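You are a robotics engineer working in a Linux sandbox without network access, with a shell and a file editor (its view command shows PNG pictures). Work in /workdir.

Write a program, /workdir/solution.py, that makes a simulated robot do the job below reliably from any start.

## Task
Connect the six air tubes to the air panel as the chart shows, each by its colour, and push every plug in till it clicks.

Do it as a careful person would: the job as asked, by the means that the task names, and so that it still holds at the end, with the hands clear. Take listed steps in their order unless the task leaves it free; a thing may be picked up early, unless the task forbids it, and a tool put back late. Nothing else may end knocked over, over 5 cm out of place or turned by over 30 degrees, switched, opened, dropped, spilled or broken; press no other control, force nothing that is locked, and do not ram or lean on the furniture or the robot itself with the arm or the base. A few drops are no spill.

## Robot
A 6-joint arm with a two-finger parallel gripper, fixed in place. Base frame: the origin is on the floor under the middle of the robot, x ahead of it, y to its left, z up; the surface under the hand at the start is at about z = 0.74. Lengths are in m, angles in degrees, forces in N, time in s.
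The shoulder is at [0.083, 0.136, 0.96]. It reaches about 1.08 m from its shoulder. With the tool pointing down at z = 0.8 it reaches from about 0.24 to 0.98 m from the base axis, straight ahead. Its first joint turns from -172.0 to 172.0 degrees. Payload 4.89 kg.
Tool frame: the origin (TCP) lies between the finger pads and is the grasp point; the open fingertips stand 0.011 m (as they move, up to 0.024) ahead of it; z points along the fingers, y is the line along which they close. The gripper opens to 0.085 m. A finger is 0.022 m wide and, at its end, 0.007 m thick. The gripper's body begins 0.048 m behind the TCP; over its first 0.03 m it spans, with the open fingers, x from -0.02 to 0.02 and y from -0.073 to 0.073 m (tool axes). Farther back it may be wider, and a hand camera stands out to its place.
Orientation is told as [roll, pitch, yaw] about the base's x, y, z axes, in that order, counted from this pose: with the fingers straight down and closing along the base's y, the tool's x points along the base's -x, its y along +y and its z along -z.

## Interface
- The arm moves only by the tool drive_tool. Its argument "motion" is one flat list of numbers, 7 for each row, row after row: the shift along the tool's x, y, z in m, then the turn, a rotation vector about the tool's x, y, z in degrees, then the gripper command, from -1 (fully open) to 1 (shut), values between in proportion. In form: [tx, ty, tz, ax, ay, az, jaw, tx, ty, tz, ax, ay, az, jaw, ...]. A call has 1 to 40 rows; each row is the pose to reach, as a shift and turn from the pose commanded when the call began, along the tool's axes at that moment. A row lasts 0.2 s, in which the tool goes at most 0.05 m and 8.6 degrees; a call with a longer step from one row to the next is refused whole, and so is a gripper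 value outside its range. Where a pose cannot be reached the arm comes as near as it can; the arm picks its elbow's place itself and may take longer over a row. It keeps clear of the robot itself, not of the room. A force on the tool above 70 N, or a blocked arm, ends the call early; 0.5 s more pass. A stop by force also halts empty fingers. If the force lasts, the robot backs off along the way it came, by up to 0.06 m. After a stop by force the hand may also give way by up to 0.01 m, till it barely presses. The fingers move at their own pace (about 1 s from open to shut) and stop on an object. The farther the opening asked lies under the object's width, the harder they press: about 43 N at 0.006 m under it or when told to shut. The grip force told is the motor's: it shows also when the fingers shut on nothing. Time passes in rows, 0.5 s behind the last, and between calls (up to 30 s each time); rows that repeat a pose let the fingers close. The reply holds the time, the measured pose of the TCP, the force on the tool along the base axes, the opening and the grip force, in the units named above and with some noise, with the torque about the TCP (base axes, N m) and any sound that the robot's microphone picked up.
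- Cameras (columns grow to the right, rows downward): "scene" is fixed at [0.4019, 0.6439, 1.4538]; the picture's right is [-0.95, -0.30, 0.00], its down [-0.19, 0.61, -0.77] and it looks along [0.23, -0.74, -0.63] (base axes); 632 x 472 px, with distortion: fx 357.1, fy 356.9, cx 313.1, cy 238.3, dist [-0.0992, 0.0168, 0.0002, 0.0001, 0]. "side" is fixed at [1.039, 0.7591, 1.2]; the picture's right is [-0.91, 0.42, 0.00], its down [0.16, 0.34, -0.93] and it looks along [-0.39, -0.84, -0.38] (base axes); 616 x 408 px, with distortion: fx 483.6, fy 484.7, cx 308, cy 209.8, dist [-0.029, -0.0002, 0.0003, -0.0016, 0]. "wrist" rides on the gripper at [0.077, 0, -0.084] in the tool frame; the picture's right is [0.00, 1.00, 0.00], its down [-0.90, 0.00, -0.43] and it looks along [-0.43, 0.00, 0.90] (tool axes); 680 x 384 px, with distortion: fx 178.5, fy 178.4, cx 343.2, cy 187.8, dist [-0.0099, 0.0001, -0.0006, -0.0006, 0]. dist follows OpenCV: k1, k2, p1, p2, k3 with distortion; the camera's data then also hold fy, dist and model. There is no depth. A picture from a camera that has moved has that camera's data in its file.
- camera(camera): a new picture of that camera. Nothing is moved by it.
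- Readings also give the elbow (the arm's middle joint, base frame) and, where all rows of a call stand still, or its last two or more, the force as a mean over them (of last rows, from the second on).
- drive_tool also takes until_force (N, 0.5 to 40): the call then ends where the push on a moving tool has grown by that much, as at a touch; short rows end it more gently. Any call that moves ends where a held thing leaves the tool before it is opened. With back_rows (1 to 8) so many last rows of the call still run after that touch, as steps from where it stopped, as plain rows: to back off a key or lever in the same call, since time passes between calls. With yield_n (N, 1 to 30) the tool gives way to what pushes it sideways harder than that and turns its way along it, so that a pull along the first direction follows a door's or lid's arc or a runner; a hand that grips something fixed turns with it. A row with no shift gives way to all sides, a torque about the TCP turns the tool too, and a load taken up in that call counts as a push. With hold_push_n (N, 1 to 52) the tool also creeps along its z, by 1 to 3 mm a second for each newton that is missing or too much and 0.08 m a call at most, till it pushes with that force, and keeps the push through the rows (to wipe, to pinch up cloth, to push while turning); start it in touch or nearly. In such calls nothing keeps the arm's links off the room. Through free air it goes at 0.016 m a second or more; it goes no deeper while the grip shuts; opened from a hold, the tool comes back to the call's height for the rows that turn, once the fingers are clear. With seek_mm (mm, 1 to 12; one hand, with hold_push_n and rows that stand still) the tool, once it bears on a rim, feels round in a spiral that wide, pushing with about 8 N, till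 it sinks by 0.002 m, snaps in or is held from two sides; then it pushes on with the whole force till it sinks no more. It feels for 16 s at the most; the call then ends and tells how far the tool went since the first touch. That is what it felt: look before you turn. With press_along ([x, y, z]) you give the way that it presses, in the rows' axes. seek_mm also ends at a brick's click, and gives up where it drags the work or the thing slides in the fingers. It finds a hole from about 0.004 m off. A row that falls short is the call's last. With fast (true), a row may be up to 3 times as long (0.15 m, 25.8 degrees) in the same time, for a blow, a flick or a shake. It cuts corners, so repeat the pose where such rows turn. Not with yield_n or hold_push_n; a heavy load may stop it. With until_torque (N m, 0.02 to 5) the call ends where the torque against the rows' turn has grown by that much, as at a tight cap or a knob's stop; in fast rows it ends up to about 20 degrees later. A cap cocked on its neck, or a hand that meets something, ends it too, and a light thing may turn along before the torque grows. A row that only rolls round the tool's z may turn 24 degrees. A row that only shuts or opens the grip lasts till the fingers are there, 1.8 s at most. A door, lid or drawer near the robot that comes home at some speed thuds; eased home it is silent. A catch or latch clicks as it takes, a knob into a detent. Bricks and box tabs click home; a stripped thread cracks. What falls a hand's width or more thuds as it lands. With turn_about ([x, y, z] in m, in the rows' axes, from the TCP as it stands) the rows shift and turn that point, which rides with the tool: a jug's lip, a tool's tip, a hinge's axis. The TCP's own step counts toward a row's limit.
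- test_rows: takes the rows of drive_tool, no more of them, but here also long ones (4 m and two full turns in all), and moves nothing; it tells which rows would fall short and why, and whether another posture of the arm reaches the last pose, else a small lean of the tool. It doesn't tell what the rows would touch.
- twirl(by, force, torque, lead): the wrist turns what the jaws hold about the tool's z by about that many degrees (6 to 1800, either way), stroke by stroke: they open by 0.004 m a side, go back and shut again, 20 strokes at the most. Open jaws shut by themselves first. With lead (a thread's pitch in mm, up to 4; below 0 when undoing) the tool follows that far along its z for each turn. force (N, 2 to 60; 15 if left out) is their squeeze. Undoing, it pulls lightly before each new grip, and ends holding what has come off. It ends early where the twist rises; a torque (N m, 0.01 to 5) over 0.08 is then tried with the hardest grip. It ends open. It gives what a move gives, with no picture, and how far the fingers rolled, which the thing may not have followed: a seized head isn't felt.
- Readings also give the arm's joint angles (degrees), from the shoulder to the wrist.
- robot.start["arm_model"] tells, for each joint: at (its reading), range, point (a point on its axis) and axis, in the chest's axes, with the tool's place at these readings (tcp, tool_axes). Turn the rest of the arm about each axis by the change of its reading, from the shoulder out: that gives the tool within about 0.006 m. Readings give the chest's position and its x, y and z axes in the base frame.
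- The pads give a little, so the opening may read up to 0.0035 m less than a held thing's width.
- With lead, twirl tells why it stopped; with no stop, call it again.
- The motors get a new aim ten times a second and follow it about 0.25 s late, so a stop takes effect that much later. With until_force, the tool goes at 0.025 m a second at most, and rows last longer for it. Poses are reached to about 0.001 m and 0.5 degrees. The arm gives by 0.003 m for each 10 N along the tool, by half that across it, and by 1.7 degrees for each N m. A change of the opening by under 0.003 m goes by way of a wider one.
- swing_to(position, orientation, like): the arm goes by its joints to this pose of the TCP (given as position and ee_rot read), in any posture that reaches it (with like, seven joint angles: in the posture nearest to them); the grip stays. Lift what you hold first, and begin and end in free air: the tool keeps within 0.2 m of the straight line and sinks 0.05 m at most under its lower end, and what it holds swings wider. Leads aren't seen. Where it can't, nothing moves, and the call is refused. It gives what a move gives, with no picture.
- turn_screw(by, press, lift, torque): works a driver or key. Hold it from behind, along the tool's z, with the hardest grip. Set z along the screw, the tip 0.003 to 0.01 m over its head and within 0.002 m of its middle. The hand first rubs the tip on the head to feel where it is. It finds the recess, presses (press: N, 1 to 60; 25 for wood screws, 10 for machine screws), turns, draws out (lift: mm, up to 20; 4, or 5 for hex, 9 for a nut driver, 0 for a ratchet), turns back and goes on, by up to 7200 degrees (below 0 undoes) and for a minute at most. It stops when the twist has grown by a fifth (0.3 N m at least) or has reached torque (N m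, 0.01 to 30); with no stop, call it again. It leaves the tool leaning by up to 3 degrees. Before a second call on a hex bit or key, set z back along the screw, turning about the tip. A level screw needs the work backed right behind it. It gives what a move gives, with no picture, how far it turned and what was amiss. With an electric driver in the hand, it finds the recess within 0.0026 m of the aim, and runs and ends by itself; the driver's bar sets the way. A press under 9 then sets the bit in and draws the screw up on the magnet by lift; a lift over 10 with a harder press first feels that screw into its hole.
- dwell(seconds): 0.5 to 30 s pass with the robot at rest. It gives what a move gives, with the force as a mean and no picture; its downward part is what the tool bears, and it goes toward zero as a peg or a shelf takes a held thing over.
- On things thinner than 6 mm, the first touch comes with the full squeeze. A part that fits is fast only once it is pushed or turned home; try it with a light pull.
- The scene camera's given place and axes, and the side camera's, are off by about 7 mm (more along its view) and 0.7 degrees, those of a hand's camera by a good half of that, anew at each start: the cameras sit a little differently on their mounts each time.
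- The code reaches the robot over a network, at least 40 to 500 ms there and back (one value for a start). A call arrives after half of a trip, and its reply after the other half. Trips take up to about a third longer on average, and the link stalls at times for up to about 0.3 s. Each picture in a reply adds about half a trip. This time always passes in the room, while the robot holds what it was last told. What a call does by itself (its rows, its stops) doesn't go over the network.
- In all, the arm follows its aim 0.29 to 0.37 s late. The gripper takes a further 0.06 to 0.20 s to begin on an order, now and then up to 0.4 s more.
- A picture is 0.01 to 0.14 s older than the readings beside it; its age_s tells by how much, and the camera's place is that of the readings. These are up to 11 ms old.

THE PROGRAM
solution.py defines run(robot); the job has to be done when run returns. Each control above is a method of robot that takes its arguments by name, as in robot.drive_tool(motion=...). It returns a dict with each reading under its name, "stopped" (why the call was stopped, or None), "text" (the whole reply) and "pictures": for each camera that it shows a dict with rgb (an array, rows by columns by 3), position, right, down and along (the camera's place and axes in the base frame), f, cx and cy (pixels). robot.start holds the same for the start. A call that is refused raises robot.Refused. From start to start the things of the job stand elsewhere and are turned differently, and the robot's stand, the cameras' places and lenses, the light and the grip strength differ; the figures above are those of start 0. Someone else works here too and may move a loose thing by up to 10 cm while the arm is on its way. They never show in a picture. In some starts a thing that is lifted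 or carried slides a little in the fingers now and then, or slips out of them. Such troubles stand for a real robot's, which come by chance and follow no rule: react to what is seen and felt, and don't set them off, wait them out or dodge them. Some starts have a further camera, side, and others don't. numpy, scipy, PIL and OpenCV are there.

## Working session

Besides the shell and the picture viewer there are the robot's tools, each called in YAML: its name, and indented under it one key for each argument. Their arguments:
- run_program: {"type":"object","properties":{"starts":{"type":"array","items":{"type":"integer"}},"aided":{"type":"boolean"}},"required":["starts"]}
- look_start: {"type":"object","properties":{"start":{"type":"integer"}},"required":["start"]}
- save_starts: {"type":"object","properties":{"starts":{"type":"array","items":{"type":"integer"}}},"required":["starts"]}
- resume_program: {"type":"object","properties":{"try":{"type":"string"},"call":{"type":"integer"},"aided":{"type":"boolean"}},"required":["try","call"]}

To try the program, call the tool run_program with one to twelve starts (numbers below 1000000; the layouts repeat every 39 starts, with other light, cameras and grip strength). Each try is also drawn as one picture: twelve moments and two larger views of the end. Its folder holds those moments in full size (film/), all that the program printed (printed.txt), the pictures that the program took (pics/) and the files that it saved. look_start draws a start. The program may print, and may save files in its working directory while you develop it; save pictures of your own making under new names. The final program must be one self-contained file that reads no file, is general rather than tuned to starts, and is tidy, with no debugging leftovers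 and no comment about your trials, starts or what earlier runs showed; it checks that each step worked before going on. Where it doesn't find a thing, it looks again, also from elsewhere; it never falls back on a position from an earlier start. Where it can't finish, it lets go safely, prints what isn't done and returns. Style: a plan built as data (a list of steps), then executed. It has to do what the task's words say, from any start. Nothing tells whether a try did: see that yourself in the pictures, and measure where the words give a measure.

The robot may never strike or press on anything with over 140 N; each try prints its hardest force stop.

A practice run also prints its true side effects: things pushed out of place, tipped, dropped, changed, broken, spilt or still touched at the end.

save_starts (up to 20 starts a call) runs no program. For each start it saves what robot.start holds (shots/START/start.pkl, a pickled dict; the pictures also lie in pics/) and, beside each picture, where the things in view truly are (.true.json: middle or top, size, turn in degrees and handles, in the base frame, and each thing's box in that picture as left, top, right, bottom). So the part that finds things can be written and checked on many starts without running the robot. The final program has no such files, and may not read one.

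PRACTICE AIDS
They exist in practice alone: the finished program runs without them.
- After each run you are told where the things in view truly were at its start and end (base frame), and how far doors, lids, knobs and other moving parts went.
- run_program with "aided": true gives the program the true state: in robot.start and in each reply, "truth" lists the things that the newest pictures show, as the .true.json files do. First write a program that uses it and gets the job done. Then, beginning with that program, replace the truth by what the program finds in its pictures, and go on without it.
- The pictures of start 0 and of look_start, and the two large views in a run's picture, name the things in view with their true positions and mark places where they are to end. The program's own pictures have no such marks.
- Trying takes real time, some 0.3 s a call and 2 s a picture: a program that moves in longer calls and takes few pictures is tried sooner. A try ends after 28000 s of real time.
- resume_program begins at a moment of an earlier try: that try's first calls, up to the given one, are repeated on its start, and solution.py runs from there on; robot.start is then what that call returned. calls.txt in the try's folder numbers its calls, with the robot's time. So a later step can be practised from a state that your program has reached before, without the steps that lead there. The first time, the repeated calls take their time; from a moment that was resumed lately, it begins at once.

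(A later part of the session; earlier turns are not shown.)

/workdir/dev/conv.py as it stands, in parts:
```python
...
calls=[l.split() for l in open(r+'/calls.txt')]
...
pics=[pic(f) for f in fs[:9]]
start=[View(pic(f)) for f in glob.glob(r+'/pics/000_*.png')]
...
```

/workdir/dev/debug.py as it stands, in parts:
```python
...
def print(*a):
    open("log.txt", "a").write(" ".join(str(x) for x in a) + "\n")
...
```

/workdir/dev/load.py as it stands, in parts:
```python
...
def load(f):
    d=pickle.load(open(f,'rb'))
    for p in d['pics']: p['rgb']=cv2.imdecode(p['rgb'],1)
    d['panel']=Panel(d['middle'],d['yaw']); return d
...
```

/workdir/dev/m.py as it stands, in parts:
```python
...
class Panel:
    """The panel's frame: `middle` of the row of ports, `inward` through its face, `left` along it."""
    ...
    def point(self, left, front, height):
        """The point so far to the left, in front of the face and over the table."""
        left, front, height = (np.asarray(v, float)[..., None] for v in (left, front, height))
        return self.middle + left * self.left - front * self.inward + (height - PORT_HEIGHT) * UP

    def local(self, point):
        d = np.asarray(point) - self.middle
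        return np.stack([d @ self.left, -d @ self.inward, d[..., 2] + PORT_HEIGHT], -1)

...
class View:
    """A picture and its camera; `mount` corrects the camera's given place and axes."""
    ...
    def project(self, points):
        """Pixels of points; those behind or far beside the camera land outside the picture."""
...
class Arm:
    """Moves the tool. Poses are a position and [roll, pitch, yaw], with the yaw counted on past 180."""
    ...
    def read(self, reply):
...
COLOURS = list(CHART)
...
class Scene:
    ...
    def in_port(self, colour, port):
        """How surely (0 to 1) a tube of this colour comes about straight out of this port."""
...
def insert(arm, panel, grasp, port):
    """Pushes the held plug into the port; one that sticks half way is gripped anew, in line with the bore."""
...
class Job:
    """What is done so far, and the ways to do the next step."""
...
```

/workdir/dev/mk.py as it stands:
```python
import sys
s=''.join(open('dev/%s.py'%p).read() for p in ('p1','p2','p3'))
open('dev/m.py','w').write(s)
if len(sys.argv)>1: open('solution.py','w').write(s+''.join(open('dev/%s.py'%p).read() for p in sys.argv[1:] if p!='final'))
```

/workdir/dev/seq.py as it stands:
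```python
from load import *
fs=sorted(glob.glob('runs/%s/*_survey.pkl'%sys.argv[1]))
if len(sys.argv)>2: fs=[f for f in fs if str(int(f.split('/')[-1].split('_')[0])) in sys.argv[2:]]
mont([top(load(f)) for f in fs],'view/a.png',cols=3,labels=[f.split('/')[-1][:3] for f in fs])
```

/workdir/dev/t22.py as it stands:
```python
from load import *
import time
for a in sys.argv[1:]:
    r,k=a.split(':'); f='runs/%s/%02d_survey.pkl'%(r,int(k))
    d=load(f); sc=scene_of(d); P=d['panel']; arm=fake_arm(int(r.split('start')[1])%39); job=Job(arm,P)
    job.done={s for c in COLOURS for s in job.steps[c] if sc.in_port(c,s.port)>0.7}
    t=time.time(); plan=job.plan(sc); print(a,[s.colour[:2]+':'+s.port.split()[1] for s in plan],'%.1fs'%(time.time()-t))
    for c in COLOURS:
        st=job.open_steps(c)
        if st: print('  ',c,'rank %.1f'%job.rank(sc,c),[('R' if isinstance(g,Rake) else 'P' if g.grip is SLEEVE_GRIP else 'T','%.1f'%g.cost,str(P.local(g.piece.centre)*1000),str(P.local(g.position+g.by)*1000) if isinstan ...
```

run_program:
  starts: [1200,1201,1202,1207,1208,1196,1176,1185]

```text
start 1200: the program ran to its end; ended at 1501 s after 618 calls; force stops 0; side effects: none; picture: runs/049_start1200/film.png
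truly, at the start (base frame, m): black air tube middle [0.628, -0.018, 0.743]; black plug middle [0.784, 0.14, 0.747], turned -50.0 degrees; black plug middle [0.472, -0.175, 0.747], turned 136.0 degrees; blue air tube middle [0.614, -0.215, 0.743]; blue plug middle [0.755, -0.048, 0.747], turned -41.0 degrees; blue plug middle [0.475, -0.381, 0.747], turned -42.0 degrees; white air tube middle [0.702, -0.179, 0.744]; white plug middle [0.837, -0.072, 0.747], turned 132.0 degrees; white plug middle [0.567, -0.286, 0.747], turned -61.0 degrees; red air tube middle [0.864, -0.076, 0.744]; red plug middle [0.97, 0.037, 0.747], turned 139.0 degrees; red plug middle [0.757, -0.188, 0.747], turned -45.0 degrees; green air tube middle [0.731, -0.024, 0.743]; green plug middle [0.872, 0.142, 0.747], turned -47.0 degrees; green plug middle [0.591, -0.19, 0.747], turned 144.0 degrees; yellow air tube middle [0.569, -0.153, 0.743]
truly, at the end (base frame, m): black air tube middle [0.828, 0.003, 0.765]; black plug middle [0.976, 0.0, 0.776], turned 50.0 degrees; black plug middle [0.825, -0.15, 0.776], turned -133.0 degrees; blue air tube middle [0.771, -0.056, 0.769]; blue plug middle [0.776, -0.2, 0.776], turned -169.0 degrees; blue plug middle [0.921, -0.055, 0.776], turned 34.0 degrees; white air tube middle [0.781, -0.067, 0.771]; white plug middle [0.801, -0.175, 0.776], turned -152.0 degrees; white plug middle [0.882, -0.094, 0.776], turned -119.0 degrees; red air tube middle [0.611, -0.246, 0.771]; red plug middle [0.645, -0.331, 0.776], turned 48.0 degrees; red plug middle [0.702, -0.274, 0.776], turned 44.0 degrees; green air tube middle [0.608, -0.218, 0.769]; green plug middle [0.751, -0.225, 0.776], turned -137.0 degrees; green plug middle [0.606, -0.369, 0.777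], turned -127.0 degrees; yellow air tube middle [0.557, -0.26, 0.763]
VALVE P: the black plug isn't there to be taken
All twelve plugs clicked in.

start 1201: the program ran to its end; ended at 1550 s after 620 calls; force stops 0; side effects: none; picture: runs/049_start1201/film.png
truly, at the start (base frame, m): black air tube middle [0.523, -0.003, 0.743]; black plug middle [0.686, 0.147, 0.747], turned -53.0 degrees; black plug middle [0.36, -0.153, 0.747], turned 134.0 degrees; blue air tube middle [0.538, -0.15, 0.745]; blue plug middle [0.666, 0.025, 0.748], turned -57.0 degrees; blue plug middle [0.393, -0.31, 0.747], turned 142.0 degrees; white air tube middle [0.641, -0.106, 0.744]; white plug middle [0.77, 0.009, 0.747], turned 135.0 degrees; white plug middle [0.512, -0.22, 0.747], turned -54.0 degrees; red air tube middle [0.765, 0.035, 0.744]; red plug middle [0.877, 0.143, 0.747], turned 136.0 degrees; red plug middle [0.652, -0.071, 0.747], turned -48.0 degrees; green air tube middle [0.697, -0.102, 0.743]; green plug middle [0.843, 0.059, 0.747], turned -50.0 degrees; green plug middle [0.55, -0.263, 0.747], turned 143.0 degrees; yellow air tube middle [0.598, -0.062, 0.749]
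truly, at the end (base frame, m): black air tube middle [0.757, 0.074, 0.767]; black plug middle [0.905, 0.071, 0.776], turned 169.0 degrees; black plug middle [0.755, -0.079, 0.776], turned -124.0 degrees; blue air tube middle [0.706, 0.02, 0.774]; blue plug middle [0.705, -0.129, 0.776], turned -132.0 degrees; blue plug middle [0.85, 0.016, 0.776], turned -134.0 degrees; white air tube middle [0.711, 0.004, 0.771]; white plug middle [0.73, -0.104, 0.776], turned -138.0 degrees; white plug middle [0.812, -0.022, 0.776], turned -131.0 degrees; red air tube middle [0.54, -0.176, 0.772]; red plug middle [0.574, -0.26, 0.776], turned 57.0 degrees; red plug middle [0.631, -0.203, 0.776], turned 38.0 degrees; green air tube middle [0.537, -0.148, 0.762]; green plug middle [0.536, -0.298, 0.776], turned 42.0 degrees; green plug middle [0.68, -0.154, 0.776], turned 47.0 degrees; yellow air tube middle [0.486, -0.189, 0.766]
VALVE C: other tubes crowd the green plug
All twelve plugs clicked in.

start 1202: the program ran to its end; ended at 1326 s after 664 calls; force stops 0; side effects: none; picture: runs/049_start1202/film.png
truly, at the start (base frame, m): black air tube middle [0.517, -0.061, 0.743]; black plug middle [0.68, 0.09, 0.747], turned -52.0 degrees; black plug middle [0.355, -0.211, 0.747], turned 134.0 degrees; blue air tube middle [0.474, -0.309, 0.743]; blue plug middle [0.617, -0.144, 0.747], turned -42.0 degrees; blue plug middle [0.332, -0.474, 0.747], turned -43.0 degrees; white air tube middle [0.629, -0.216, 0.744]; white plug middle [0.75, -0.093, 0.747], turned 138.0 degrees; white plug middle [0.503, -0.334, 0.747], turned -47.0 degrees; red air tube middle [0.705, -0.159, 0.744]; red plug middle [0.815, -0.049, 0.747], turned 137.0 degrees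; red plug middle [0.596, -0.269, 0.747], turned -46.0 degrees; green air tube middle [0.717, -0.107, 0.744]; green plug middle [0.879, 0.038, 0.747], turned -54.0 degrees; green plug middle [0.555, -0.253, 0.747], turned 135.0 degrees; yellow air tube middle [0.54, -0.173, 0.743]
truly, at the end (base frame, m): black air tube middle [0.722, -0.032, 0.766]; black plug middle [0.869, -0.035, 0.776], turned -178.0 degrees; black plug middle [0.719, -0.185, 0.776], turned -132.0 degrees; blue air tube middle [0.664, -0.091, 0.769]; blue plug middle [0.67, -0.235, 0.776], turned 53.0 degrees; blue plug middle [0.815, -0.09, 0.776], turned 43.0 degrees; white air tube middle [0.675, -0.103, 0.771]; white plug middle [0.695, -0.21, 0.776], turned 50.0 degrees; white plug middle [0.776, -0.129, 0.776], turned -22.0 degrees; red air tube middle [0.505, -0.282, 0.771]; red plug middle [0.539, -0.366, 0.776], turned 47.0 degrees; red plug middle [0.596, -0.309, 0.776], turned 45.0 degrees; green air tube middle [0.502, -0.254, 0.767]; green plug middle [0.645, -0.26, 0.776], turned -148.0 degrees; green plug middle [0.5, -0.405, 0.776], turned -132.0 degrees; yellow air tube middle [0.451, -0.296, 0.762]
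VALVE A: other tubes crowd the white plug
VALVE A: other tubes crowd the white plug
All twelve plugs clicked in.

start 1207: the program ran to its end; ended at 2155 s after 1040 calls; force stops 0; side effects: air green a on the floor; air green b on the floor; picture: runs/049_start1207/film.png
truly, at the start (base frame, m): black air tube middle [0.751, -0.03, 0.743]; black plug middle [0.914, 0.119, 0.747], turned -48.0 degrees; black plug middle [0.59, -0.182, 0.747], turned 134.0 degrees; blue air tube middle [0.699, -0.253, 0.743]; blue plug middle [0.87, -0.118, 0.747], turned -52.0 degrees; blue plug middle [0.531, -0.391, 0.747], turned -51.0 degrees; white air tube middle [0.624, -0.321, 0.748]; white plug middle [0.776, -0.24, 0.747], turned -65.0 degrees; white plug middle [0.474, -0.407, 0.747], turned 123.0 degrees; red air tube middle [0.705, -0.226, 0.748]; red plug middle [0.797, -0.102, 0.747], turned 144.0 degrees; red plug middle [0.619, -0.356, 0.747], turned -34.0 degrees; green air tube middle [0.661, -0.141, 0.749]; green plug middle [0.84, -0.017, 0.747], turned -64.0 degrees; green plug middle [0.489, -0.273, 0.747], turned 128.0 degrees; yellow air tube middle [0.673, -0.129, 0.745]
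truly, at the end (base frame, m): black air tube middle [0.827, -0.067, 0.774]; black plug middle [0.975, -0.071, 0.776], turned 46.0 degrees; black plug middle [0.825, -0.221, 0.777], turned -128.0 degrees; blue air tube middle [0.771, -0.126, 0.765]; blue plug middle [0.776, -0.27, 0.776], turned 43.0 degrees; blue plug middle [0.921, -0.126, 0.776], turned 50.0 degrees; white air tube middle [0.777, -0.144, 0.771]; white plug middle [0.8, -0.246, 0.776], turned -134.0 degrees; white plug middle [0.882, -0.164, 0.776], turned -135.0 degrees; red air tube middle [0.62, -0.309, 0.778]; red plug middle [0.702, -0.344, 0.776], turned -138.0 degrees; red plug middle [0.645, -0.402, 0.776], turned -135.0 degrees; green air tube middle [0.516, 0.005, 0.004]; green plug middle [0.322, 0.104, 0.007], turned -117.0 degrees; green plug middle [0.707, -0.098, 0.007], turned 67.0 degrees; yellow air tube middle [0.557, -0.331, 0.765]
VALVE B: other tubes crowd the blue plug
VALVE B: the fingers, 3 mm apart, don't hold the blue tube
VALVE B: the fingers don't get round the blue tube
VALVE B: the blue plug isn't there to be taken
VALVE P: the way to VALVE P is barred
VALVE P: the fingers don't get round the black tube
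VALVE P: the fingers, 0 mm apart, don't hold the black tube
VALVE C: no way is seen to take the green tube
VALVE C: no way is seen to take the green tube
VALVE C: no way is seen to take the green tube
VALVE C: no way is seen to take the green tube
VALVE C: no way is seen to take the green tube
VALVE C: no way is seen to take the green tube
VALVE C: no way is seen to take the green tube
VALVE C: no way is seen to take the green tube
VALVE C: no way is seen to take the green tube
VALVE C: no way is seen to take the green tube
VALVE C: no way is seen to take the green tube
VALVE C: no way is seen to take the green tube
VALVE C: no way is seen to take the green tube
VALVE C: no way is seen to take the green tube
Not done: green to VALVE C, green to FLAP BACK.

start 1208: the program ran to its end; ended at 1305 s after 553 calls; force stops 0; side effects: none; picture: runs/049_start1208/film.png
truly, at the start (base frame, m): black air tube middle [0.532, 0.083, 0.743]; black plug middle [0.686, 0.242, 0.747], turned -49.0 degrees; black plug middle [0.379, -0.077, 0.747], turned 137.0 degrees; blue air tube middle [0.608, -0.081, 0.76]; blue plug middle [0.8, 0.013, 0.8], turned -55.0 degrees; blue plug middle [0.408, -0.163, 0.747], turned 111.0 degrees; white air tube middle [0.559, -0.142, 0.744]; white plug middle [0.696, -0.038, 0.747], turned 129.0 degrees; white plug middle [0.421, -0.246, 0.747], turned -56.0 degrees; red air tube middle [0.689, -0.108, 0.784]; red plug middle [0.606, 0.017, 0.75], turned 4.0 degrees; red plug middle [0.773, -0.236, 0.787], turned -129.0 degrees; green air tube middle [0.669, -0.033, 0.744]; green plug middle [0.838, 0.104, 0.747], turned 134.0 degrees; green plug middle [0.489, -0.155, 0.747], turned -58.0 degrees; yellow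 air tube middle [0.528, 0.015, 0.743]
truly, at the end (base frame, m): black air tube middle [0.721, 0.109, 0.769]; black plug middle [0.87, 0.106, 0.776], turned 65.0 degrees; black plug middle [0.719, -0.044, 0.776], turned -132.0 degrees; blue air tube middle [0.666, 0.052, 0.767]; blue plug middle [0.67, -0.094, 0.776], turned -135.0 degrees; blue plug middle [0.815, 0.051, 0.776], turned -134.0 degrees; white air tube middle [0.675, 0.038, 0.767]; white plug middle [0.776, 0.013, 0.776], turned 27.0 degrees; white plug middle [0.694, -0.069, 0.776], turned 51.0 degrees; red air tube middle [0.505, -0.14, 0.772]; red plug middle [0.539, -0.225, 0.776], turned -134.0 degrees; red plug middle [0.596, -0.167, 0.776], turned -139.0 degrees; green air tube middle [0.502, -0.113, 0.761]; green plug middle [0.645, -0.118, 0.776], turned 15.0 degrees; green plug middle [0.5, -0.263, 0.776], turned 59.0 degrees; yellow air tube middle [0.45, -0.154, 0.766]
All twelve plugs clicked in.

start 1196: the program ran to its end; ended at 1314 s after 627 calls; force stops 0; side effects: none; picture: runs/049_start1196/film.png
truly, at the start (base frame, m): black air tube middle [0.748, -0.021, 0.749]; black plug middle [0.845, 0.177, 0.747], turned 158.0 degrees; black plug middle [0.649, -0.218, 0.749], turned -20.0 degrees; blue air tube middle [0.778, -0.101, 0.743]; blue plug middle [0.928, 0.056, 0.747], turned -45.0 degrees; blue plug middle [0.627, -0.258, 0.747], turned -48.0 degrees; white air tube middle [0.677, -0.161, 0.744]; white plug middle [0.786, -0.027, 0.747], turned 144.0 degrees; white plug middle [0.565, -0.293, 0.747], turned -44.0 degrees; red air tube middle [0.847, 0.012, 0.747]; red plug middle [0.917, 0.15, 0.747], turned 152.0 degrees;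 red plug middle [0.779, -0.127, 0.748], turned -51.0 degrees; green air tube middle [0.71, -0.088, 0.748]; green plug middle [0.825, 0.096, 0.747], turned -33.0 degrees; green plug middle [0.581, -0.259, 0.747], turned 137.0 degrees; yellow air tube middle [0.573, -0.061, 0.743]
truly, at the end (base frame, m): black air tube middle [0.822, 0.069, 0.772]; black plug middle [0.826, -0.08, 0.776], turned 44.0 degrees; black plug middle [0.975, 0.07, 0.776], turned 46.0 degrees; blue air tube middle [0.771, 0.015, 0.767]; blue plug middle [0.921, 0.016, 0.776], turned 46.0 degrees; blue plug middle [0.776, -0.129, 0.776], turned 43.0 degrees; white air tube middle [0.781, 0.003, 0.77]; white plug middle [0.801, -0.105, 0.776], turned -134.0 degrees; white plug middle [0.882, -0.023, 0.776], turned -135.0 degrees; red air tube middle [0.611, -0.176, 0.772]; red plug middle [0.645, -0.26, 0.776], turned 50.0 degrees; red plug middle [0.702, -0.203, 0.776], turned 42.0 degrees; green air tube middle [0.599, -0.159, 0.775]; green plug middle [0.606, -0.299, 0.776], turned -132.0 degrees; green plug middle [0.751, -0.154, 0.776], turned -124.0 degrees; yellow air tube middle [0.565, -0.187, 0.767]
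REGULATOR OUT: other tubes crowd the black plug
All twelve plugs clicked in.

start 1176: the program ran to its end; ended at 1616 s after 833 calls; force stops 0; side effects: air blue a on the floor; air blue b on the floor; picture: runs/049_start1176/film.png
truly, at the start (base frame, m): black air tube middle [0.521, -0.072, 0.743]; black plug middle [0.666, 0.095, 0.747], turned -42.0 degrees; black plug middle [0.377, -0.24, 0.747], turned 140.0 degrees; blue air tube middle [0.542, -0.222, 0.749]; blue plug middle [0.68, -0.054, 0.747], turned 143.0 degrees; blue plug middle [0.404, -0.39, 0.747], turned -41.0 degrees; white air tube middle [0.628, -0.222, 0.744]; white plug middle [0.749, -0.1, 0.747], turned 136.0 degrees; white plug middle [0.508, -0.346, 0.747], turned -45.0 degrees; red air tube middle [0.735, -0.005, 0.747]; red plug middle [0.887, 0.025, 0.747], turned -82.0 degrees; red plug middle [0.581, -0.014, 0.749], turned 87.0 degrees; green air tube middle [0.707, -0.087, 0.743]; green plug middle [0.856, 0.071, 0.747], turned -46.0 degrees; green plug middle [0.562, -0.249, 0.747], turned -47.0 degrees; yellow air tube middle [0.647, -0.113, 0.746]
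truly, at the end (base frame, m): black air tube middle [0.756, 0.004, 0.77]; black plug middle [0.905, 0.0, 0.776], turned 170.0 degrees; black plug middle [0.755, -0.15, 0.776], turned -126.0 degrees; blue air tube middle [0.362, 0.206, 0.004]; blue plug middle [0.366, -0.011, 0.007], turned -175.0 degrees; blue plug middle [0.376, 0.422, 0.007], turned 174.0 degrees; white air tube middle [0.71, -0.067, 0.769]; white plug middle [0.73, -0.175, 0.776], turned 49.0 degrees; white plug middle [0.811, -0.093, 0.776], turned 38.0 degrees; red air tube middle [0.542, -0.246, 0.772]; red plug middle [0.631, -0.273, 0.776], turned -138.0 degrees; red plug middle [0.574, -0.331, 0.776], turned -132.0 degrees; green air tube middle [0.536, -0.22, 0.765]; green plug middle [0.535, -0.369, 0.776], turned 47.0 degrees; green plug middle [0.68, -0.224, 0.776], turned 46.0 degrees; yellow air tube middle [0.486, -0.261, 0.768]
PRESS DOWN: no way is seen to take the blue tube
PRESS DOWN: no way is seen to take the blue tube
PRESS DOWN: no way is seen to take the blue tube
PRESS DOWN: no way is seen to take the blue tube
PRESS DOWN: no way is seen to take the blue tube
PRESS DOWN: no way is seen to take the blue tube
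PRESS DOWN: no way is seen to take the blue tube
PRESS DOWN: no way is seen to take the blue tube
PRESS DOWN: no way is seen to take the blue tube
PRESS DOWN: no way is seen to take the blue tube
PRESS DOWN: no way is seen to take the blue tube
PRESS DOWN: no way is seen to take the blue tube
PRESS DOWN: no way is seen to take the blue tube
PRESS DOWN: no way is seen to take the blue tube
Not done: blue to PRESS DOWN, blue to VALVE B.

start 1185: the program ran to its end; ended at 1378 s after 613 calls; force stops 0; side effects: none; picture: runs/049_start1185/film.png
truly, at the start (base frame, m): black air tube middle [0.569, 0.048, 0.743]; black plug middle [0.736, 0.192, 0.747], turned -49.0 degrees; black plug middle [0.403, -0.099, 0.747], turned 131.0 degrees; blue air tube middle [0.683, -0.095, 0.748]; blue plug middle [0.821, 0.071, 0.747], turned 142.0 degrees; blue plug middle [0.516, -0.229, 0.747], turned -59.0 degrees; white air tube middle [0.639, -0.158, 0.764]; white plug middle [0.79, -0.087, 0.799], turned 114.0 degrees; white plug middle [0.503, -0.258, 0.748], turned -52.0 degrees; red air tube middle [0.703, 0.059, 0.747]; red plug middle [0.856, 0.037, 0.747], turned -94.0 degrees; red plug middle [0.55, 0.087, 0.747], turned 111.0 degrees; green air tube middle [0.638, -0.015, 0.743]; green plug middle [0.806, 0.123, 0.747], turned -54.0 degrees; green plug middle [0.472, -0.156, 0.747], turned -53.0 degrees; yellow air tube middle [0.533, -0.065, 0.743]
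truly, at the end (base frame, m): black air tube middle [0.758, 0.075, 0.764]; black plug middle [0.905, 0.071, 0.776], turned 43.0 degrees; black plug middle [0.755, -0.079, 0.776], turned -138.0 degrees; blue air tube middle [0.7, 0.016, 0.767]; blue plug middle [0.705, -0.129, 0.776], turned 48.0 degrees; blue plug middle [0.85, 0.016, 0.776], turned 44.0 degrees; white air tube middle [0.705, -0.002, 0.775]; white plug middle [0.73, -0.104, 0.776], turned 46.0 degrees; white plug middle [0.811, -0.023, 0.776], turned 44.0 degrees; red air tube middle [0.541, -0.176, 0.771]; red plug middle [0.631, -0.203, 0.776], turned -136.0 degrees; red plug middle [0.574, -0.26, 0.776], turned -135.0 degrees; green air tube middle [0.537, -0.148, 0.764]; green plug middle [0.536, -0.299, 0.776], turned 78.0 degrees; green plug middle [0.68, -0.154, 0.776], turned 13.0 degrees; yellow air tube middle [0.486, -0.19, 0.766]
All twelve plugs clicked in.
```

```bash
cd /workdir && python3 dev/conv.py 049_start1176 12 | tr '\n' ';' ; python3 dev/conv.py 049_start1207 16 | tr '\n' ';'; python3 dev/seq.py 049_start1176
```

```text
[23, 14, 14, 14, 14, 14, 14, 10, 14, 14, 14, 10, 10, 10, 10, 10, 10, 10, 10, 10, 10, 10, 10, 10, 10, 10];[ 699.7 -218.8  775.3] -44.99102749904028 0.1351128674584609;1 survey call 23;2 near call 44;3 survey call 67;4 near call 87;5 survey call 107;6 near call 127;7 survey call 155;8 near call 175;9 survey call 195;10 near call 215;11 survey call 240;12 near call 260;13 survey call 280;14 near call 300;15 survey call 325;16 survey call 355;17 near call 375;18 survey call 396;19 near call 416;20 survey call 447;21 near call 467;22 survey call 489;[23, 14, 14, 14, 10, 14, 14, 10, 14, 14, 14, 14, 14, 14, 10, 14, 14, 14, 10, 10, 10, 10, 10, 10, 10, 10, 10, 10, 10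, 10, 10, 10, 10];[ 770.  -290.2  775.1] -45.02505334294668 0.192179183529657;1 survey call 21;2 near call 41;3 survey call 64;4 near call 84;5 survey call 104;6 near call 124;7 survey call 149;8 near call 169;9 survey call 180;10 survey call 207;11 near call 227;12 survey call 241;13 near call 261;14 survey call 272;15 survey call 301;16 near call 321;17 survey call 341;18 near call 361;19 survey call 384;20 near call 404;21 survey call 429;22 near call 449;23 survey call 473;24 near call 493;25 survey call 512;26 near call 532;27 survey call 546;28 survey call 573;29 near call 593;
```

View /workdir/view/a.png

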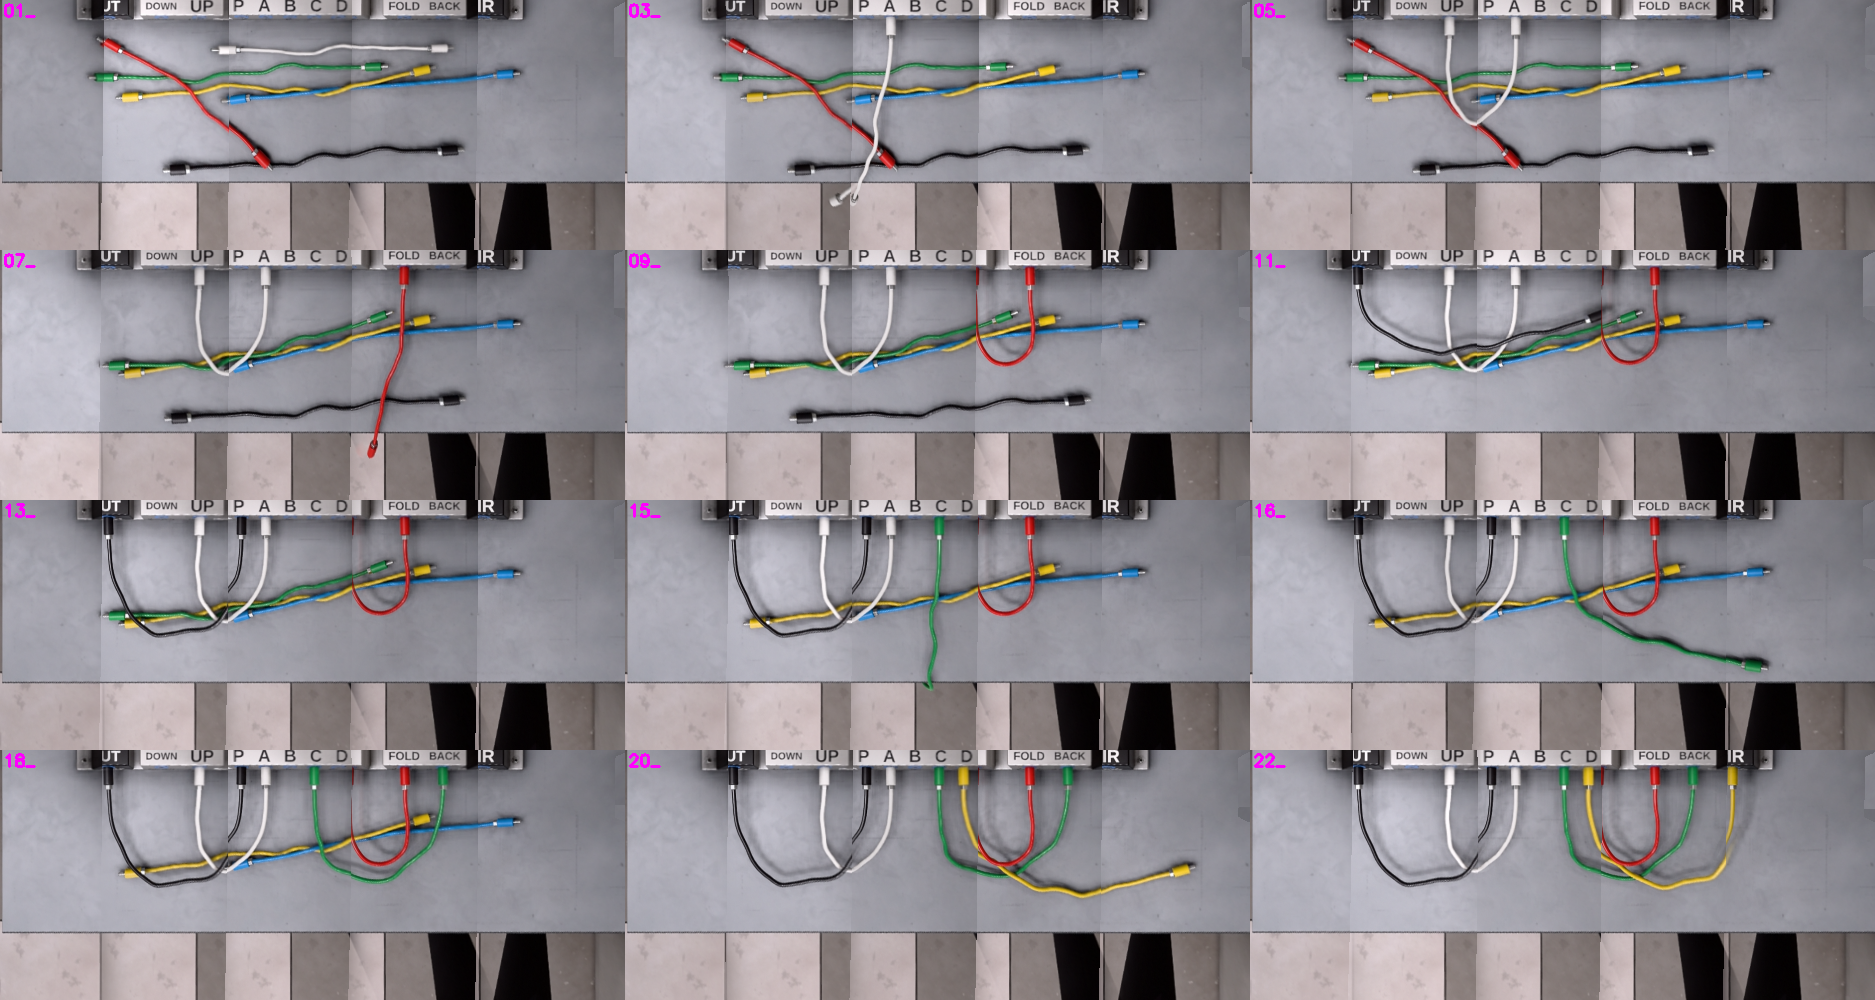

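```bash
cd /workdir && python3 dev/t22.py 049_start1176:18 | cut -c1-220; python3 - <<'E'
import sys; sys.path.insert(0,'dev')
from load import *
for r in ('049_start1176','049_start1207'):
    for f in sorted(glob.glob('runs/%s/*_near.pkl'%r)):
        d=pickle.load(open(f,'rb')); P=Panel(d['middle'],d['yaw']); print(f[-11:-9],P.local(d['spot'])[:2]*1000,end='; ')
    print()
E
sed -n '416,447p' runs/049_start1176/calls.txt | cut -c1-200; python3 dev/seq.py 049_start1207
```

```text
049_start1176:18 ['ye:D', 'ye:AIR', 'bl:DOWN', 'bl:B'] 1.1s
   blue rank 16.7 [('P', '29.7', '[-327.    86.6    6.1]', (-85, '[0. 0.]', '[-5.   0.  17.5]')), ('P', '33.4', '[ 96.1 155.6   6.4]', (103, '[-14.   0.]', '[-1.   0.  20.7]'))]
   yellow rank 9.1 [('P', '16.0', '[268.4 168.9   6.1]', (97, '[-10.   0.]', '[ 4.   0.  19.7]')), ('P', '24.1', '[-194.2   82.     7.6]', (-75, '[-10.    4.4]', '[-1.   0.  19.8]'))]
02 [109.8  51.6]; 04 [130.5 337.5]; 06 [ 64.  226.5]; 08 [-111.5  316.3]; 10 [188.9 244.7]; 12 [-62.6  72. ]; 14 [-121.5   78.4]; 17 [-317.7  240.9]; 19 [264.3 168.7]; 21 [-406.8  165.7]; 
02 [32.2 35.5]; 04 [116.8 335.3]; 06 [-232.5   99.3]; 08 [-121.   191.7]; 11 [-125.1  200.3]; 13 [ 48.1 174.8]; 16 [-108.5   84.9]; 18 [-47.9 132.8]; 20 [-109.7  311. ]; 22 [381.2 189.7]; 24 [-52.3 122.4]; 26 [-32.5 180.5]; 29 [-29.7 189.1]; 
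416 927.1 s camera
417 929.3 s drive_tool
418 929.4 s camera
419 931.6 s drive_tool
420 931.8 s camera
421 933.7 s drive_tool
422 933.9 s camera
423 936.4 s drive_tool
424 939.5 s drive_tool
425 942.9 s drive_tool
426 944.6 s drive_tool
427 968.1 s drive_tool
428 970.3 s drive_tool
429 979.1 s drive_tool
430 981.6 s drive_tool
431 990.4 s drive_tool
432 992.3 s drive_tool
433 998.1 s drive_tool
434 1000.9 s drive_tool
435 1002.4 s drive_tool
436 1013.3 s drive_tool
437 1014.8 s drive_tool
438 1016.0 s drive_tool
439 1017.9 s drive_tool
440 1019.5 s drive_tool
441 1027.3 s drive_tool
442 1028.7 s drive_tool
443 1030.0 s drive_tool
444 1031.5 s drive_tool
445 1032.8 s drive_tool
446 1035.0 s drive_tool
447 1035.2 s camera
```

View /workdir/view/a.png

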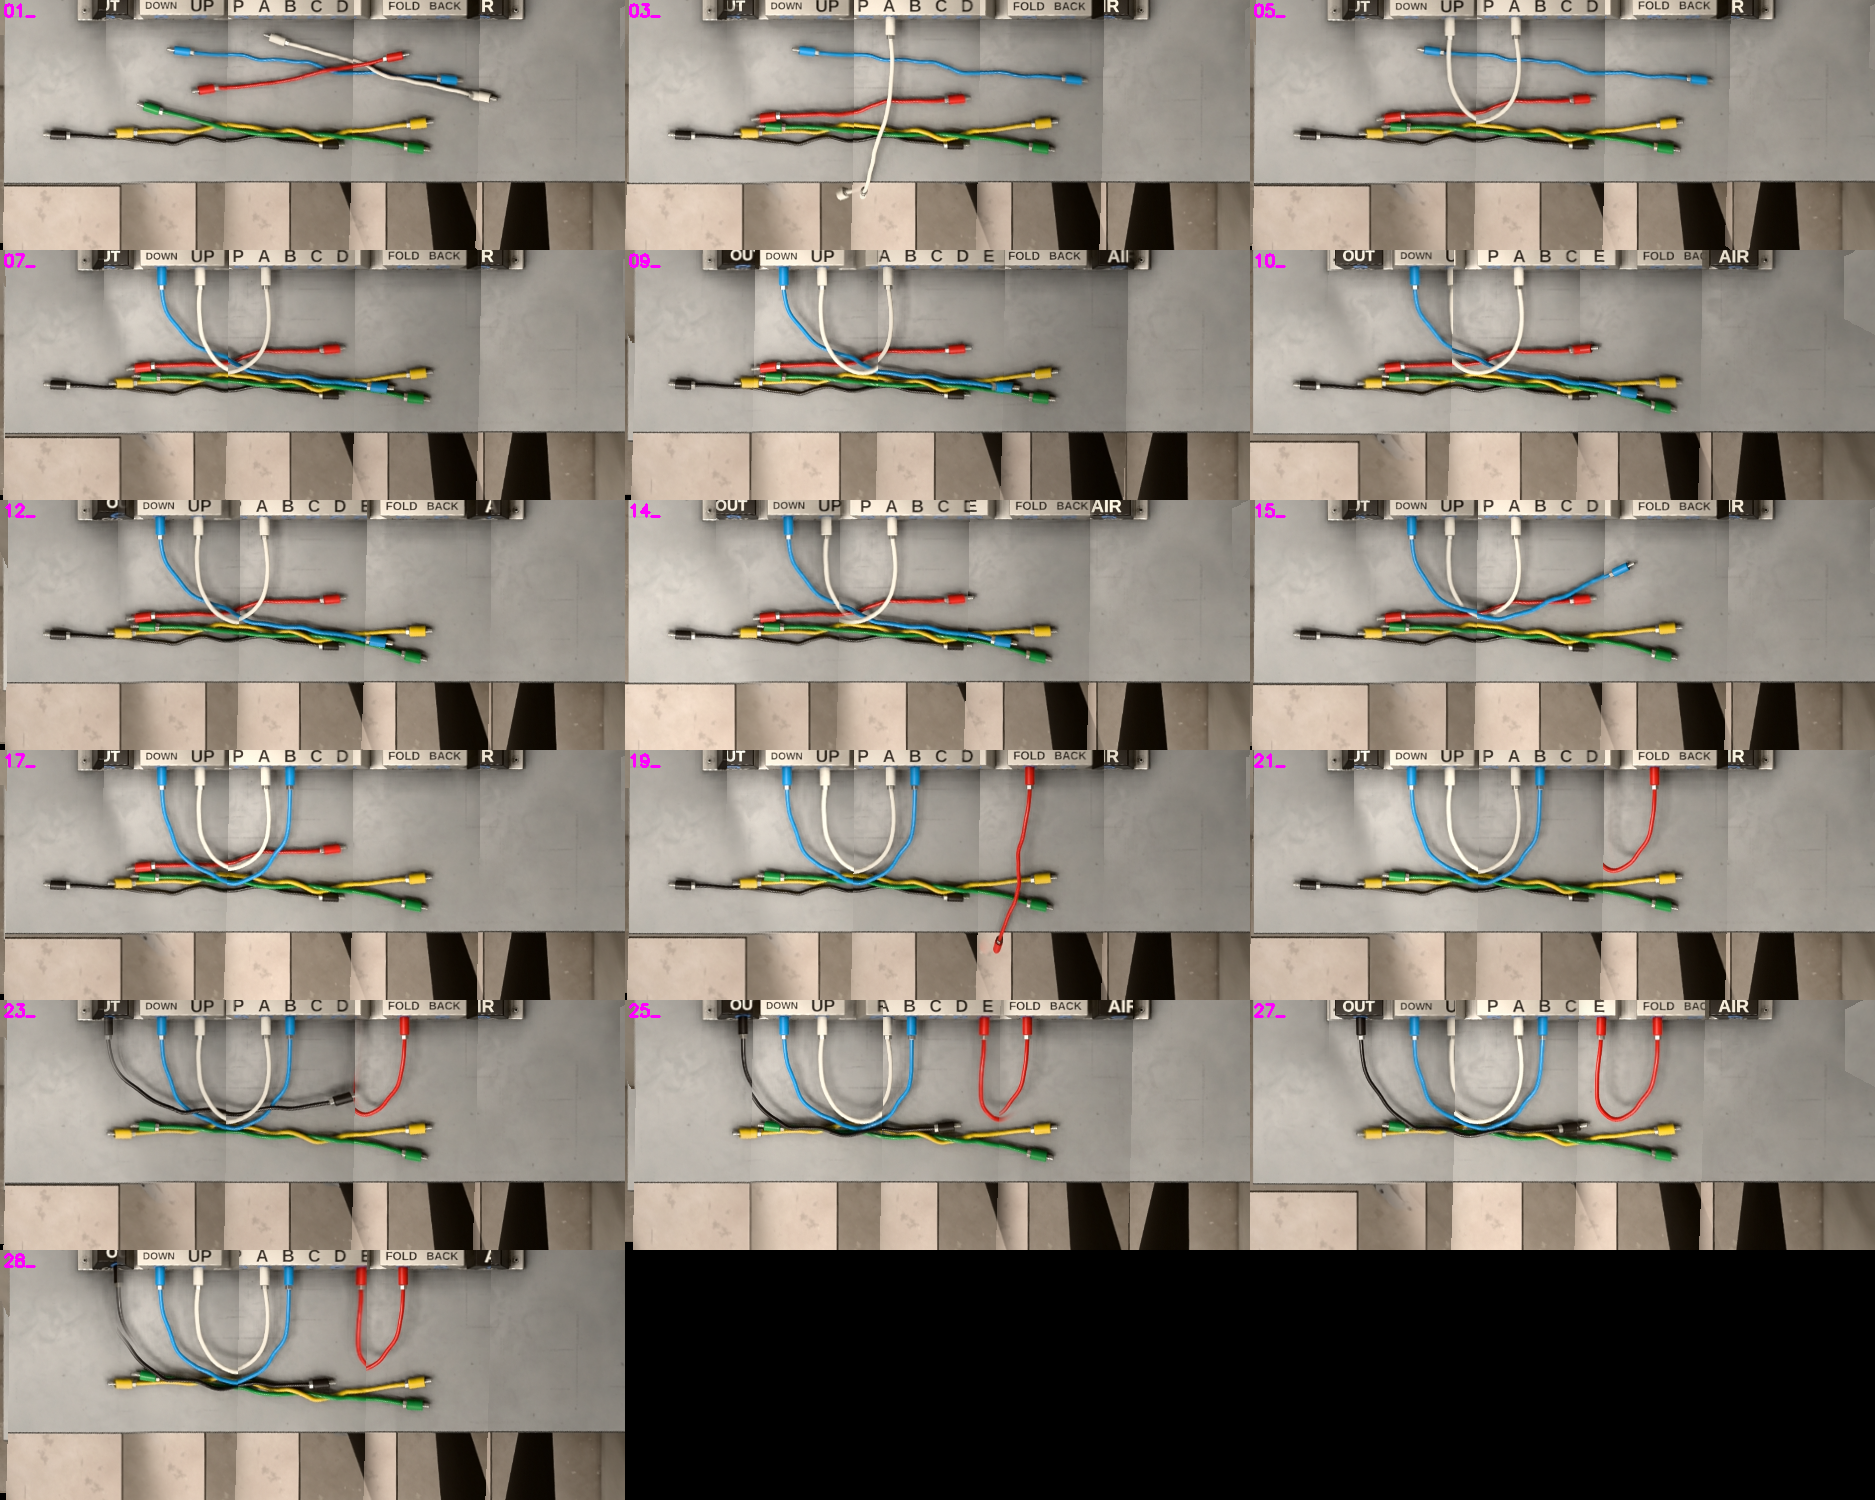

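```bash
cd /workdir && ls dev; ls runs | grep -v "_start[0-9]*$" | tail; for f in dev/res*.py; do echo "== $f"; cat $f; done 2>/dev/null | head -120; python3 dev/conv.py 049_start1207 20 | tail -8 | tr '\n' ';'
```

```text
__pycache__
ba0.pkl
base0.py
base1.py
cam0.py
conv.py
cover.py
crop.py
data.py
debug.py
ends.py
expB.py
expC.py
expD.py
expF.py
expL.py
expR.py
film.py
final_048.py
final_049.py
hand.py
lint.py
load.py
log.sh
m.py
m_old.py
mk.py
near.py
odd.py
p1.py
p1_043.py
p1_old.py
p2.py
p2_017.py
p2_028.py
p2_043.py
p2_048.py
p2_old.py
p3.py
p3_017.py
p3_028.py
p3_032.py
p3_043.py
p3_046.py
p3_048.py
p3_old.py
port.py
queue.txt
raw.py
resume.txt
seq.py
seq2.py
t1.py
t2.py
t20.py
t21.py
t22.py
t23.py
t24.py
t25.py
t26.py
t27.py
t3.py
t30.py
t31.py
t32.py
t33.py
t34.py
t35.py
t4.py
t40.py
t41.py
t42.py
t43.py
t44.py
t45.py
t46.py
t47.py
t48.py
t49.py
t5.py
t50.py
t51.py
t52.py
t6.py
t60.py
t7.py
t8.py
t9.py
== dev/res*.py
28 survey call 573;29 near call 593;30 survey call 613;31 near call 633;32 survey call 658;33 near call 678;34 survey call 699;35 survey call 722;
```

```bash
cd /workdir && cat dev/resume.txt; echo ----; cat dev/expR.py; echo ----; cat dev/expL.py; echo ----; cat dev/film.py; cat dev/mont.py mont.py 2>/dev/null; ls runs | grep -v "^0[0-9][0-9]_start[0-9]*$" | head; python3 dev/t22.py 049_start1207:30 | cut -c1-220; python3 dev/seq.py 049_start1207 30 32 34
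```

```text
039 288 1
----

_RUN, _START, MOST_TRIES = open("/workdir/dev/resume.txt").read().split()[:3]
MOST_TRIES = int(MOST_TRIES)
def find_panel(arm, views):
    d = pickle.load(open("/workdir/runs/%s_start%s/01_survey.pkl" % (_RUN, _START), "rb"))
    arm.mount = d["mount"]
    return Panel(d["middle"], d["yaw"])
_review = Job.review
def _first_review(job, scene):
    if not hasattr(job, "begun"):
        job.begun = True
        job.done = {s for c in COLOURS for s in job.steps[c] if scene.in_port(c, s.port) > 0.7}
        if "doubt" in open("/workdir/dev/resume.txt").read():
            job.arm.sounds.append("pop")
    _review(job, scene)
Job.review = _first_review
_run2 = run
def run(robot):
    robot.start.setdefault("arm_model", pickle.load(open("/workdir/shots/%d/start.pkl" % (int(_START) % 39), "rb"))["arm_model"])
    robot.start.setdefault("pictures", {})
    _run2(robot)
----

_shots = []
_carry = carry
def carry(arm, panel, grasp, path, gently=False, rest=1):
    if traceback.extract_stack()[-2].name not in ("lift_out", "lay_out"):
        return _carry(arm, panel, grasp, path, gently, rest)
    pts = []
    for p in path:
        if pts and p[0][2] - pts[-1][0][2] > 0.15:
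            a = pts[-1]
            pts += [(tuple(np.add(a[0], np.subtract(p[0], a[0]) * k)), a[1] + (p[1] - a[1]) * k, a[2] * (1 - k) if len(a) > 2 else 0) for k in (1 / 3, 2 / 3)]
        pts.append(p)
    for p in pts:
        _carry(arm, panel, grasp, [p], gently, rest)
        pics = arm.robot.camera(camera="scene")["pictures"]["scene"]
        v = View(pics); x, y = v.project(panel.point(0.0, 0.15, 0.12)).astype(int)
        im = cv2.copyMakeBorder(pics["rgb"][..., ::-1].copy(), 200, 200, 200, 200, 0)[y + 200 - 140:y + 200 + 130, x + 200 - 150:x + 200 + 150]
        _shots.append(cv2.resize(im, None, fx=1.25, fy=1.25, interpolation=cv2.INTER_CUBIC))
        print("   at", held_place(arm, panel, grasp) * 1000, "F", arm.force)
        ims = _shots + [_shots[0] * 0] * (-len(_shots) % 5)
        cv2.imwrite("lift.png", np.vstack([np.hstack(ims[i:i + 5]) for i in range(0, len(ims), 5)]))
----
import sys,glob,cv2; sys.path.insert(0,'/workdir'); from mont import mont
fs=sorted(glob.glob('runs/%s/s*.png'%sys.argv[1]),key=lambda f:int(f.split('/')[-1][1:-4]))
x0,y0,x1,y1=[int(v) for v in sys.argv[2:6]] if len(sys.argv)>2 else (0,0,632,472)
k=470/(x1-x0)
mont([cv2.resize(cv2.imread(f)[y0:y1,x0:x1],None,fx=k,fy=k,interpolation=cv2.INTER_CUBIC) for f in fs],'view/a.png',cols=4,labels=[f.split('/')[-1][:-4] for f in fs])
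import cv2,sys,numpy as np
def mont(files,out,cols=3,scale=1.0,labels=None):
    ims=[cv2.imread(f) if isinstance(f,str) else f for f in files]
    h=max(i.shape[0] for i in ims);w=max(i.shape[1] for i in ims)
    rows=(len(ims)+cols-1)//cols
    M=np.zeros((rows*h,cols*w,3),np.uint8)
    for k,i in enumerate(ims):
        i=i.copy()
        if labels: cv2.putText(i,str(labels[k]),(3,16),0,0.55,(255,0,255),2)
        M[k//cols*h:k//cols*h+i.shape[0],k%cols*w:k%cols*w+i.shape[1]]=i
    if scale!=1: M=cv2.resize(M,None,fx=scale,fy=scale,interpolation=cv2.INTER_AREA if scale<1 else cv2.INTER_CUBIC)
    cv2.imwrite(out,M)
049_start1207:30 ['ye:D', 'ye:AIR', 'gr:C', 'gr:BACK'] 1.2s
   green rank 32.9 [('P', '62.5', '[243.8 174.7   6.2]', (84, '[14.  0.]', '[ 4.   0.  20.7]')), ('P', '66.5', '[-183.4  222.     6.6]', (-96, '[0. 0.]', '[-5.   0.  17.5]'))]
   yellow rank 18.8 [('P', '34.7', '[-186.9  187.     6.3]', (-81, '[0. 0.]', '[-5.   0.  17.5]')), ('T', '67.2', '[-162.9  191.5    7.1]', (-83, '[ 0.  -6.3]', '[ 0.  0. 18.]'))]
```

View /workdir/view/a.png

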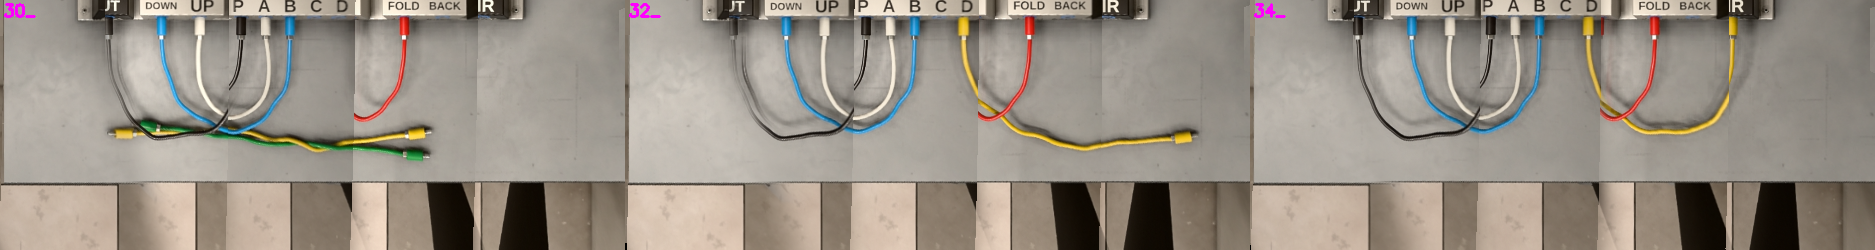

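```bash
cd /workdir && python3 dev/conv.py 048_start1118 12 | grep -A1 "^19 "; for x in "049_start1207 611" "049_start1176 394"; do set -- $x; grep "^$2 " runs/$1/calls.txt; done
cat > dev/expT.py <<'E'


_CASES = [l.split() for l in open("/workdir/dev/cases.txt") if l.strip()]
_OPT = eval(open("/workdir/dev/opt.txt").read())
MOST_TRIES = _OPT.get("tries", 1)
_case = {}
def find_panel(arm, views):
    d = pickle.load(open("/workdir/runs/%s/01_survey.pkl" % _case["run"], "rb"))
    arm.mount = d["mount"]
    return Panel(d["middle"], d["yaw"])
_review = Job.review
def _first_review(job, scene):
    if not hasattr(job, "begun"):
        job.begun = True
        job.done = {s for c in COLOURS for s in job.steps[c] if scene.in_port(c, s.port) > 0.7}
    _review(job, scene)
Job.review = _first_review
_shots, _film = [], [False]
def snap(arm):
    panel = _ctx["panel"]
    for cam in _OPT.get("cams", ["scene"]):
        try: pics = arm.robot.camera(camera=cam)["pictures"][cam]
        except Exception: continue
        v = View(pics); x, y = v.project(panel.point(0.0, 0.15, 0.12)).astype(int)
        im = cv2.copyMakeBorder(pics["rgb"][..., ::-1].copy(), 300, 300, 300, 300, 0)[y + 300 - 130:y + 300 + 140, x + 300 - 160:x + 300 + 160].copy()
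        cv2.putText(im, "%d %s" % (len(_shots), np.round(panel.local(arm.position) * 100).astype(int)), (3, 14), 0, 0.45, (255, 0, 255), 1)
        _shots.append(im)
    ims = _shots + [_shots[0] * 0] * (-len(_shots) % 6)
    cv2.imwrite("lift.png", np.vstack([np.hstack(ims[i:i + 6]) for i in range(0, len(ims), 6)]))
_drive = Arm.drive
def _fdrive(arm, poses, **o):
    names = [f.name for f in traceback.extract_stack()]
    if not (_OPT.get("film") and any(n in names for n in _OPT.get("in", ("lift_out", "lay_out")))):
        return _drive(arm, poses, **o)
    k = _OPT["film"]
    for i in range(0, len(poses), k):
        ok = _drive(arm, poses[i:i + k], **o); stopped = arm.stopped
        snap(arm)
        if not ok: return False
    return True
Arm.drive = _fdrive
_run2 = run
def run(robot):
    name = min(_CASES, key=lambda c: abs(float(c[2]) - robot.start["time"]))[0]
    _case["run"] = name; print("case", name, _OPT)
    robot.start.setdefault("arm_model", pickle.load(open("/workdir/shots/%d/start.pkl" % (int(name.split("start")[1]) % 39), "rb"))["arm_model"])
    robot.start.setdefault("pictures", {})
    _run2(robot)
E
cat > dev/case.sh <<'E'
grep "^$2 " runs/$1/calls.txt | awk -v r=$1 '{print r,$1,$2}' >> dev/cases.txt
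E
rm -f dev/cases.txt; sh dev/case.sh 049_start1207 611; sh dev/case.sh 049_start1176 394; cat dev/cases.txt; echo "dict(film=5)" > dev/opt.txt; python3 dev/mk.py debug expT
```

```text
19 survey call 393
20 survey call 425
611 1383.6 s drive_tool
394 891.7 s drive_tool
049_start1207 611 1383.6
049_start1176 394 891.7
```

resume_program:
  try: "049_start1176"
  call: 394

```text
start 1176: the program ran to its end; ended at 1065 s after 105 calls; force stops 0; side effects: air blue a on the floor; air blue b on the floor; picture: runs/050_start1176/film.png
truly, at the start (base frame, m): black air tube middle [0.521, -0.072, 0.743]; black plug middle [0.666, 0.095, 0.747], turned -42.0 degrees; black plug middle [0.377, -0.24, 0.747], turned 140.0 degrees; blue air tube middle [0.542, -0.222, 0.749]; blue plug middle [0.68, -0.054, 0.747], turned 143.0 degrees; blue plug middle [0.404, -0.39, 0.747], turned -41.0 degrees; white air tube middle [0.628, -0.222, 0.744]; white plug middle [0.749, -0.1, 0.747], turned 136.0 degrees; white plug middle [0.508, -0.346, 0.747], turned -45.0 degrees; red air tube middle [0.735, -0.005, 0.747]; red plug middle [0.887, 0.025, 0.747], turned -82.0 degrees; red plug middle [0.581, -0.014, 0.749], turned 87.0 degrees; green air tube middle [0.707, -0.087, 0.743]; green plug middle [0.856, 0.071, 0.747], turned -46.0 degrees; green plug middle [0.562, -0.249, 0.747], turned -47.0 degrees; yellow air tube middle [0.647, -0.113, 0.746]
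truly, at the end (base frame, m): black air tube middle [0.756, 0.003, 0.77]; black plug middle [0.905, 0.0, 0.776], turned 168.0 degrees; black plug middle [0.755, -0.15, 0.776], turned -127.0 degrees; blue air tube middle [0.405, 0.205, 0.006]; blue plug middle [0.362, -0.007, 0.007], turned -3.0 degrees; blue plug middle [0.425, 0.421, 0.007], turned 161.0 degrees; white air tube middle [0.71, -0.067, 0.769]; white plug middle [0.73, -0.175, 0.776], turned 49.0 degrees; white plug middle [0.811, -0.093, 0.776], turned 38.0 degrees; red air tube middle [0.542, -0.246, 0.772]; red plug middle [0.631, -0.273, 0.776], turned -138.0 degrees; red plug middle [0.574, -0.331, 0.776], turned -132.0 degrees; green air tube middle [0.537, -0.22, 0.762]; green plug middle [0.535, -0.37, 0.776], turned 48.0 degrees; green plug middle [0.68, -0.224, 0.776], turned 46.0 degrees; yellow air tube middle [0.454, -0.248, 0.756]
Not done: blue to PRESS DOWN, blue to VALVE B, yellow to EJECTOR AIR. rounds 1 226 s
```

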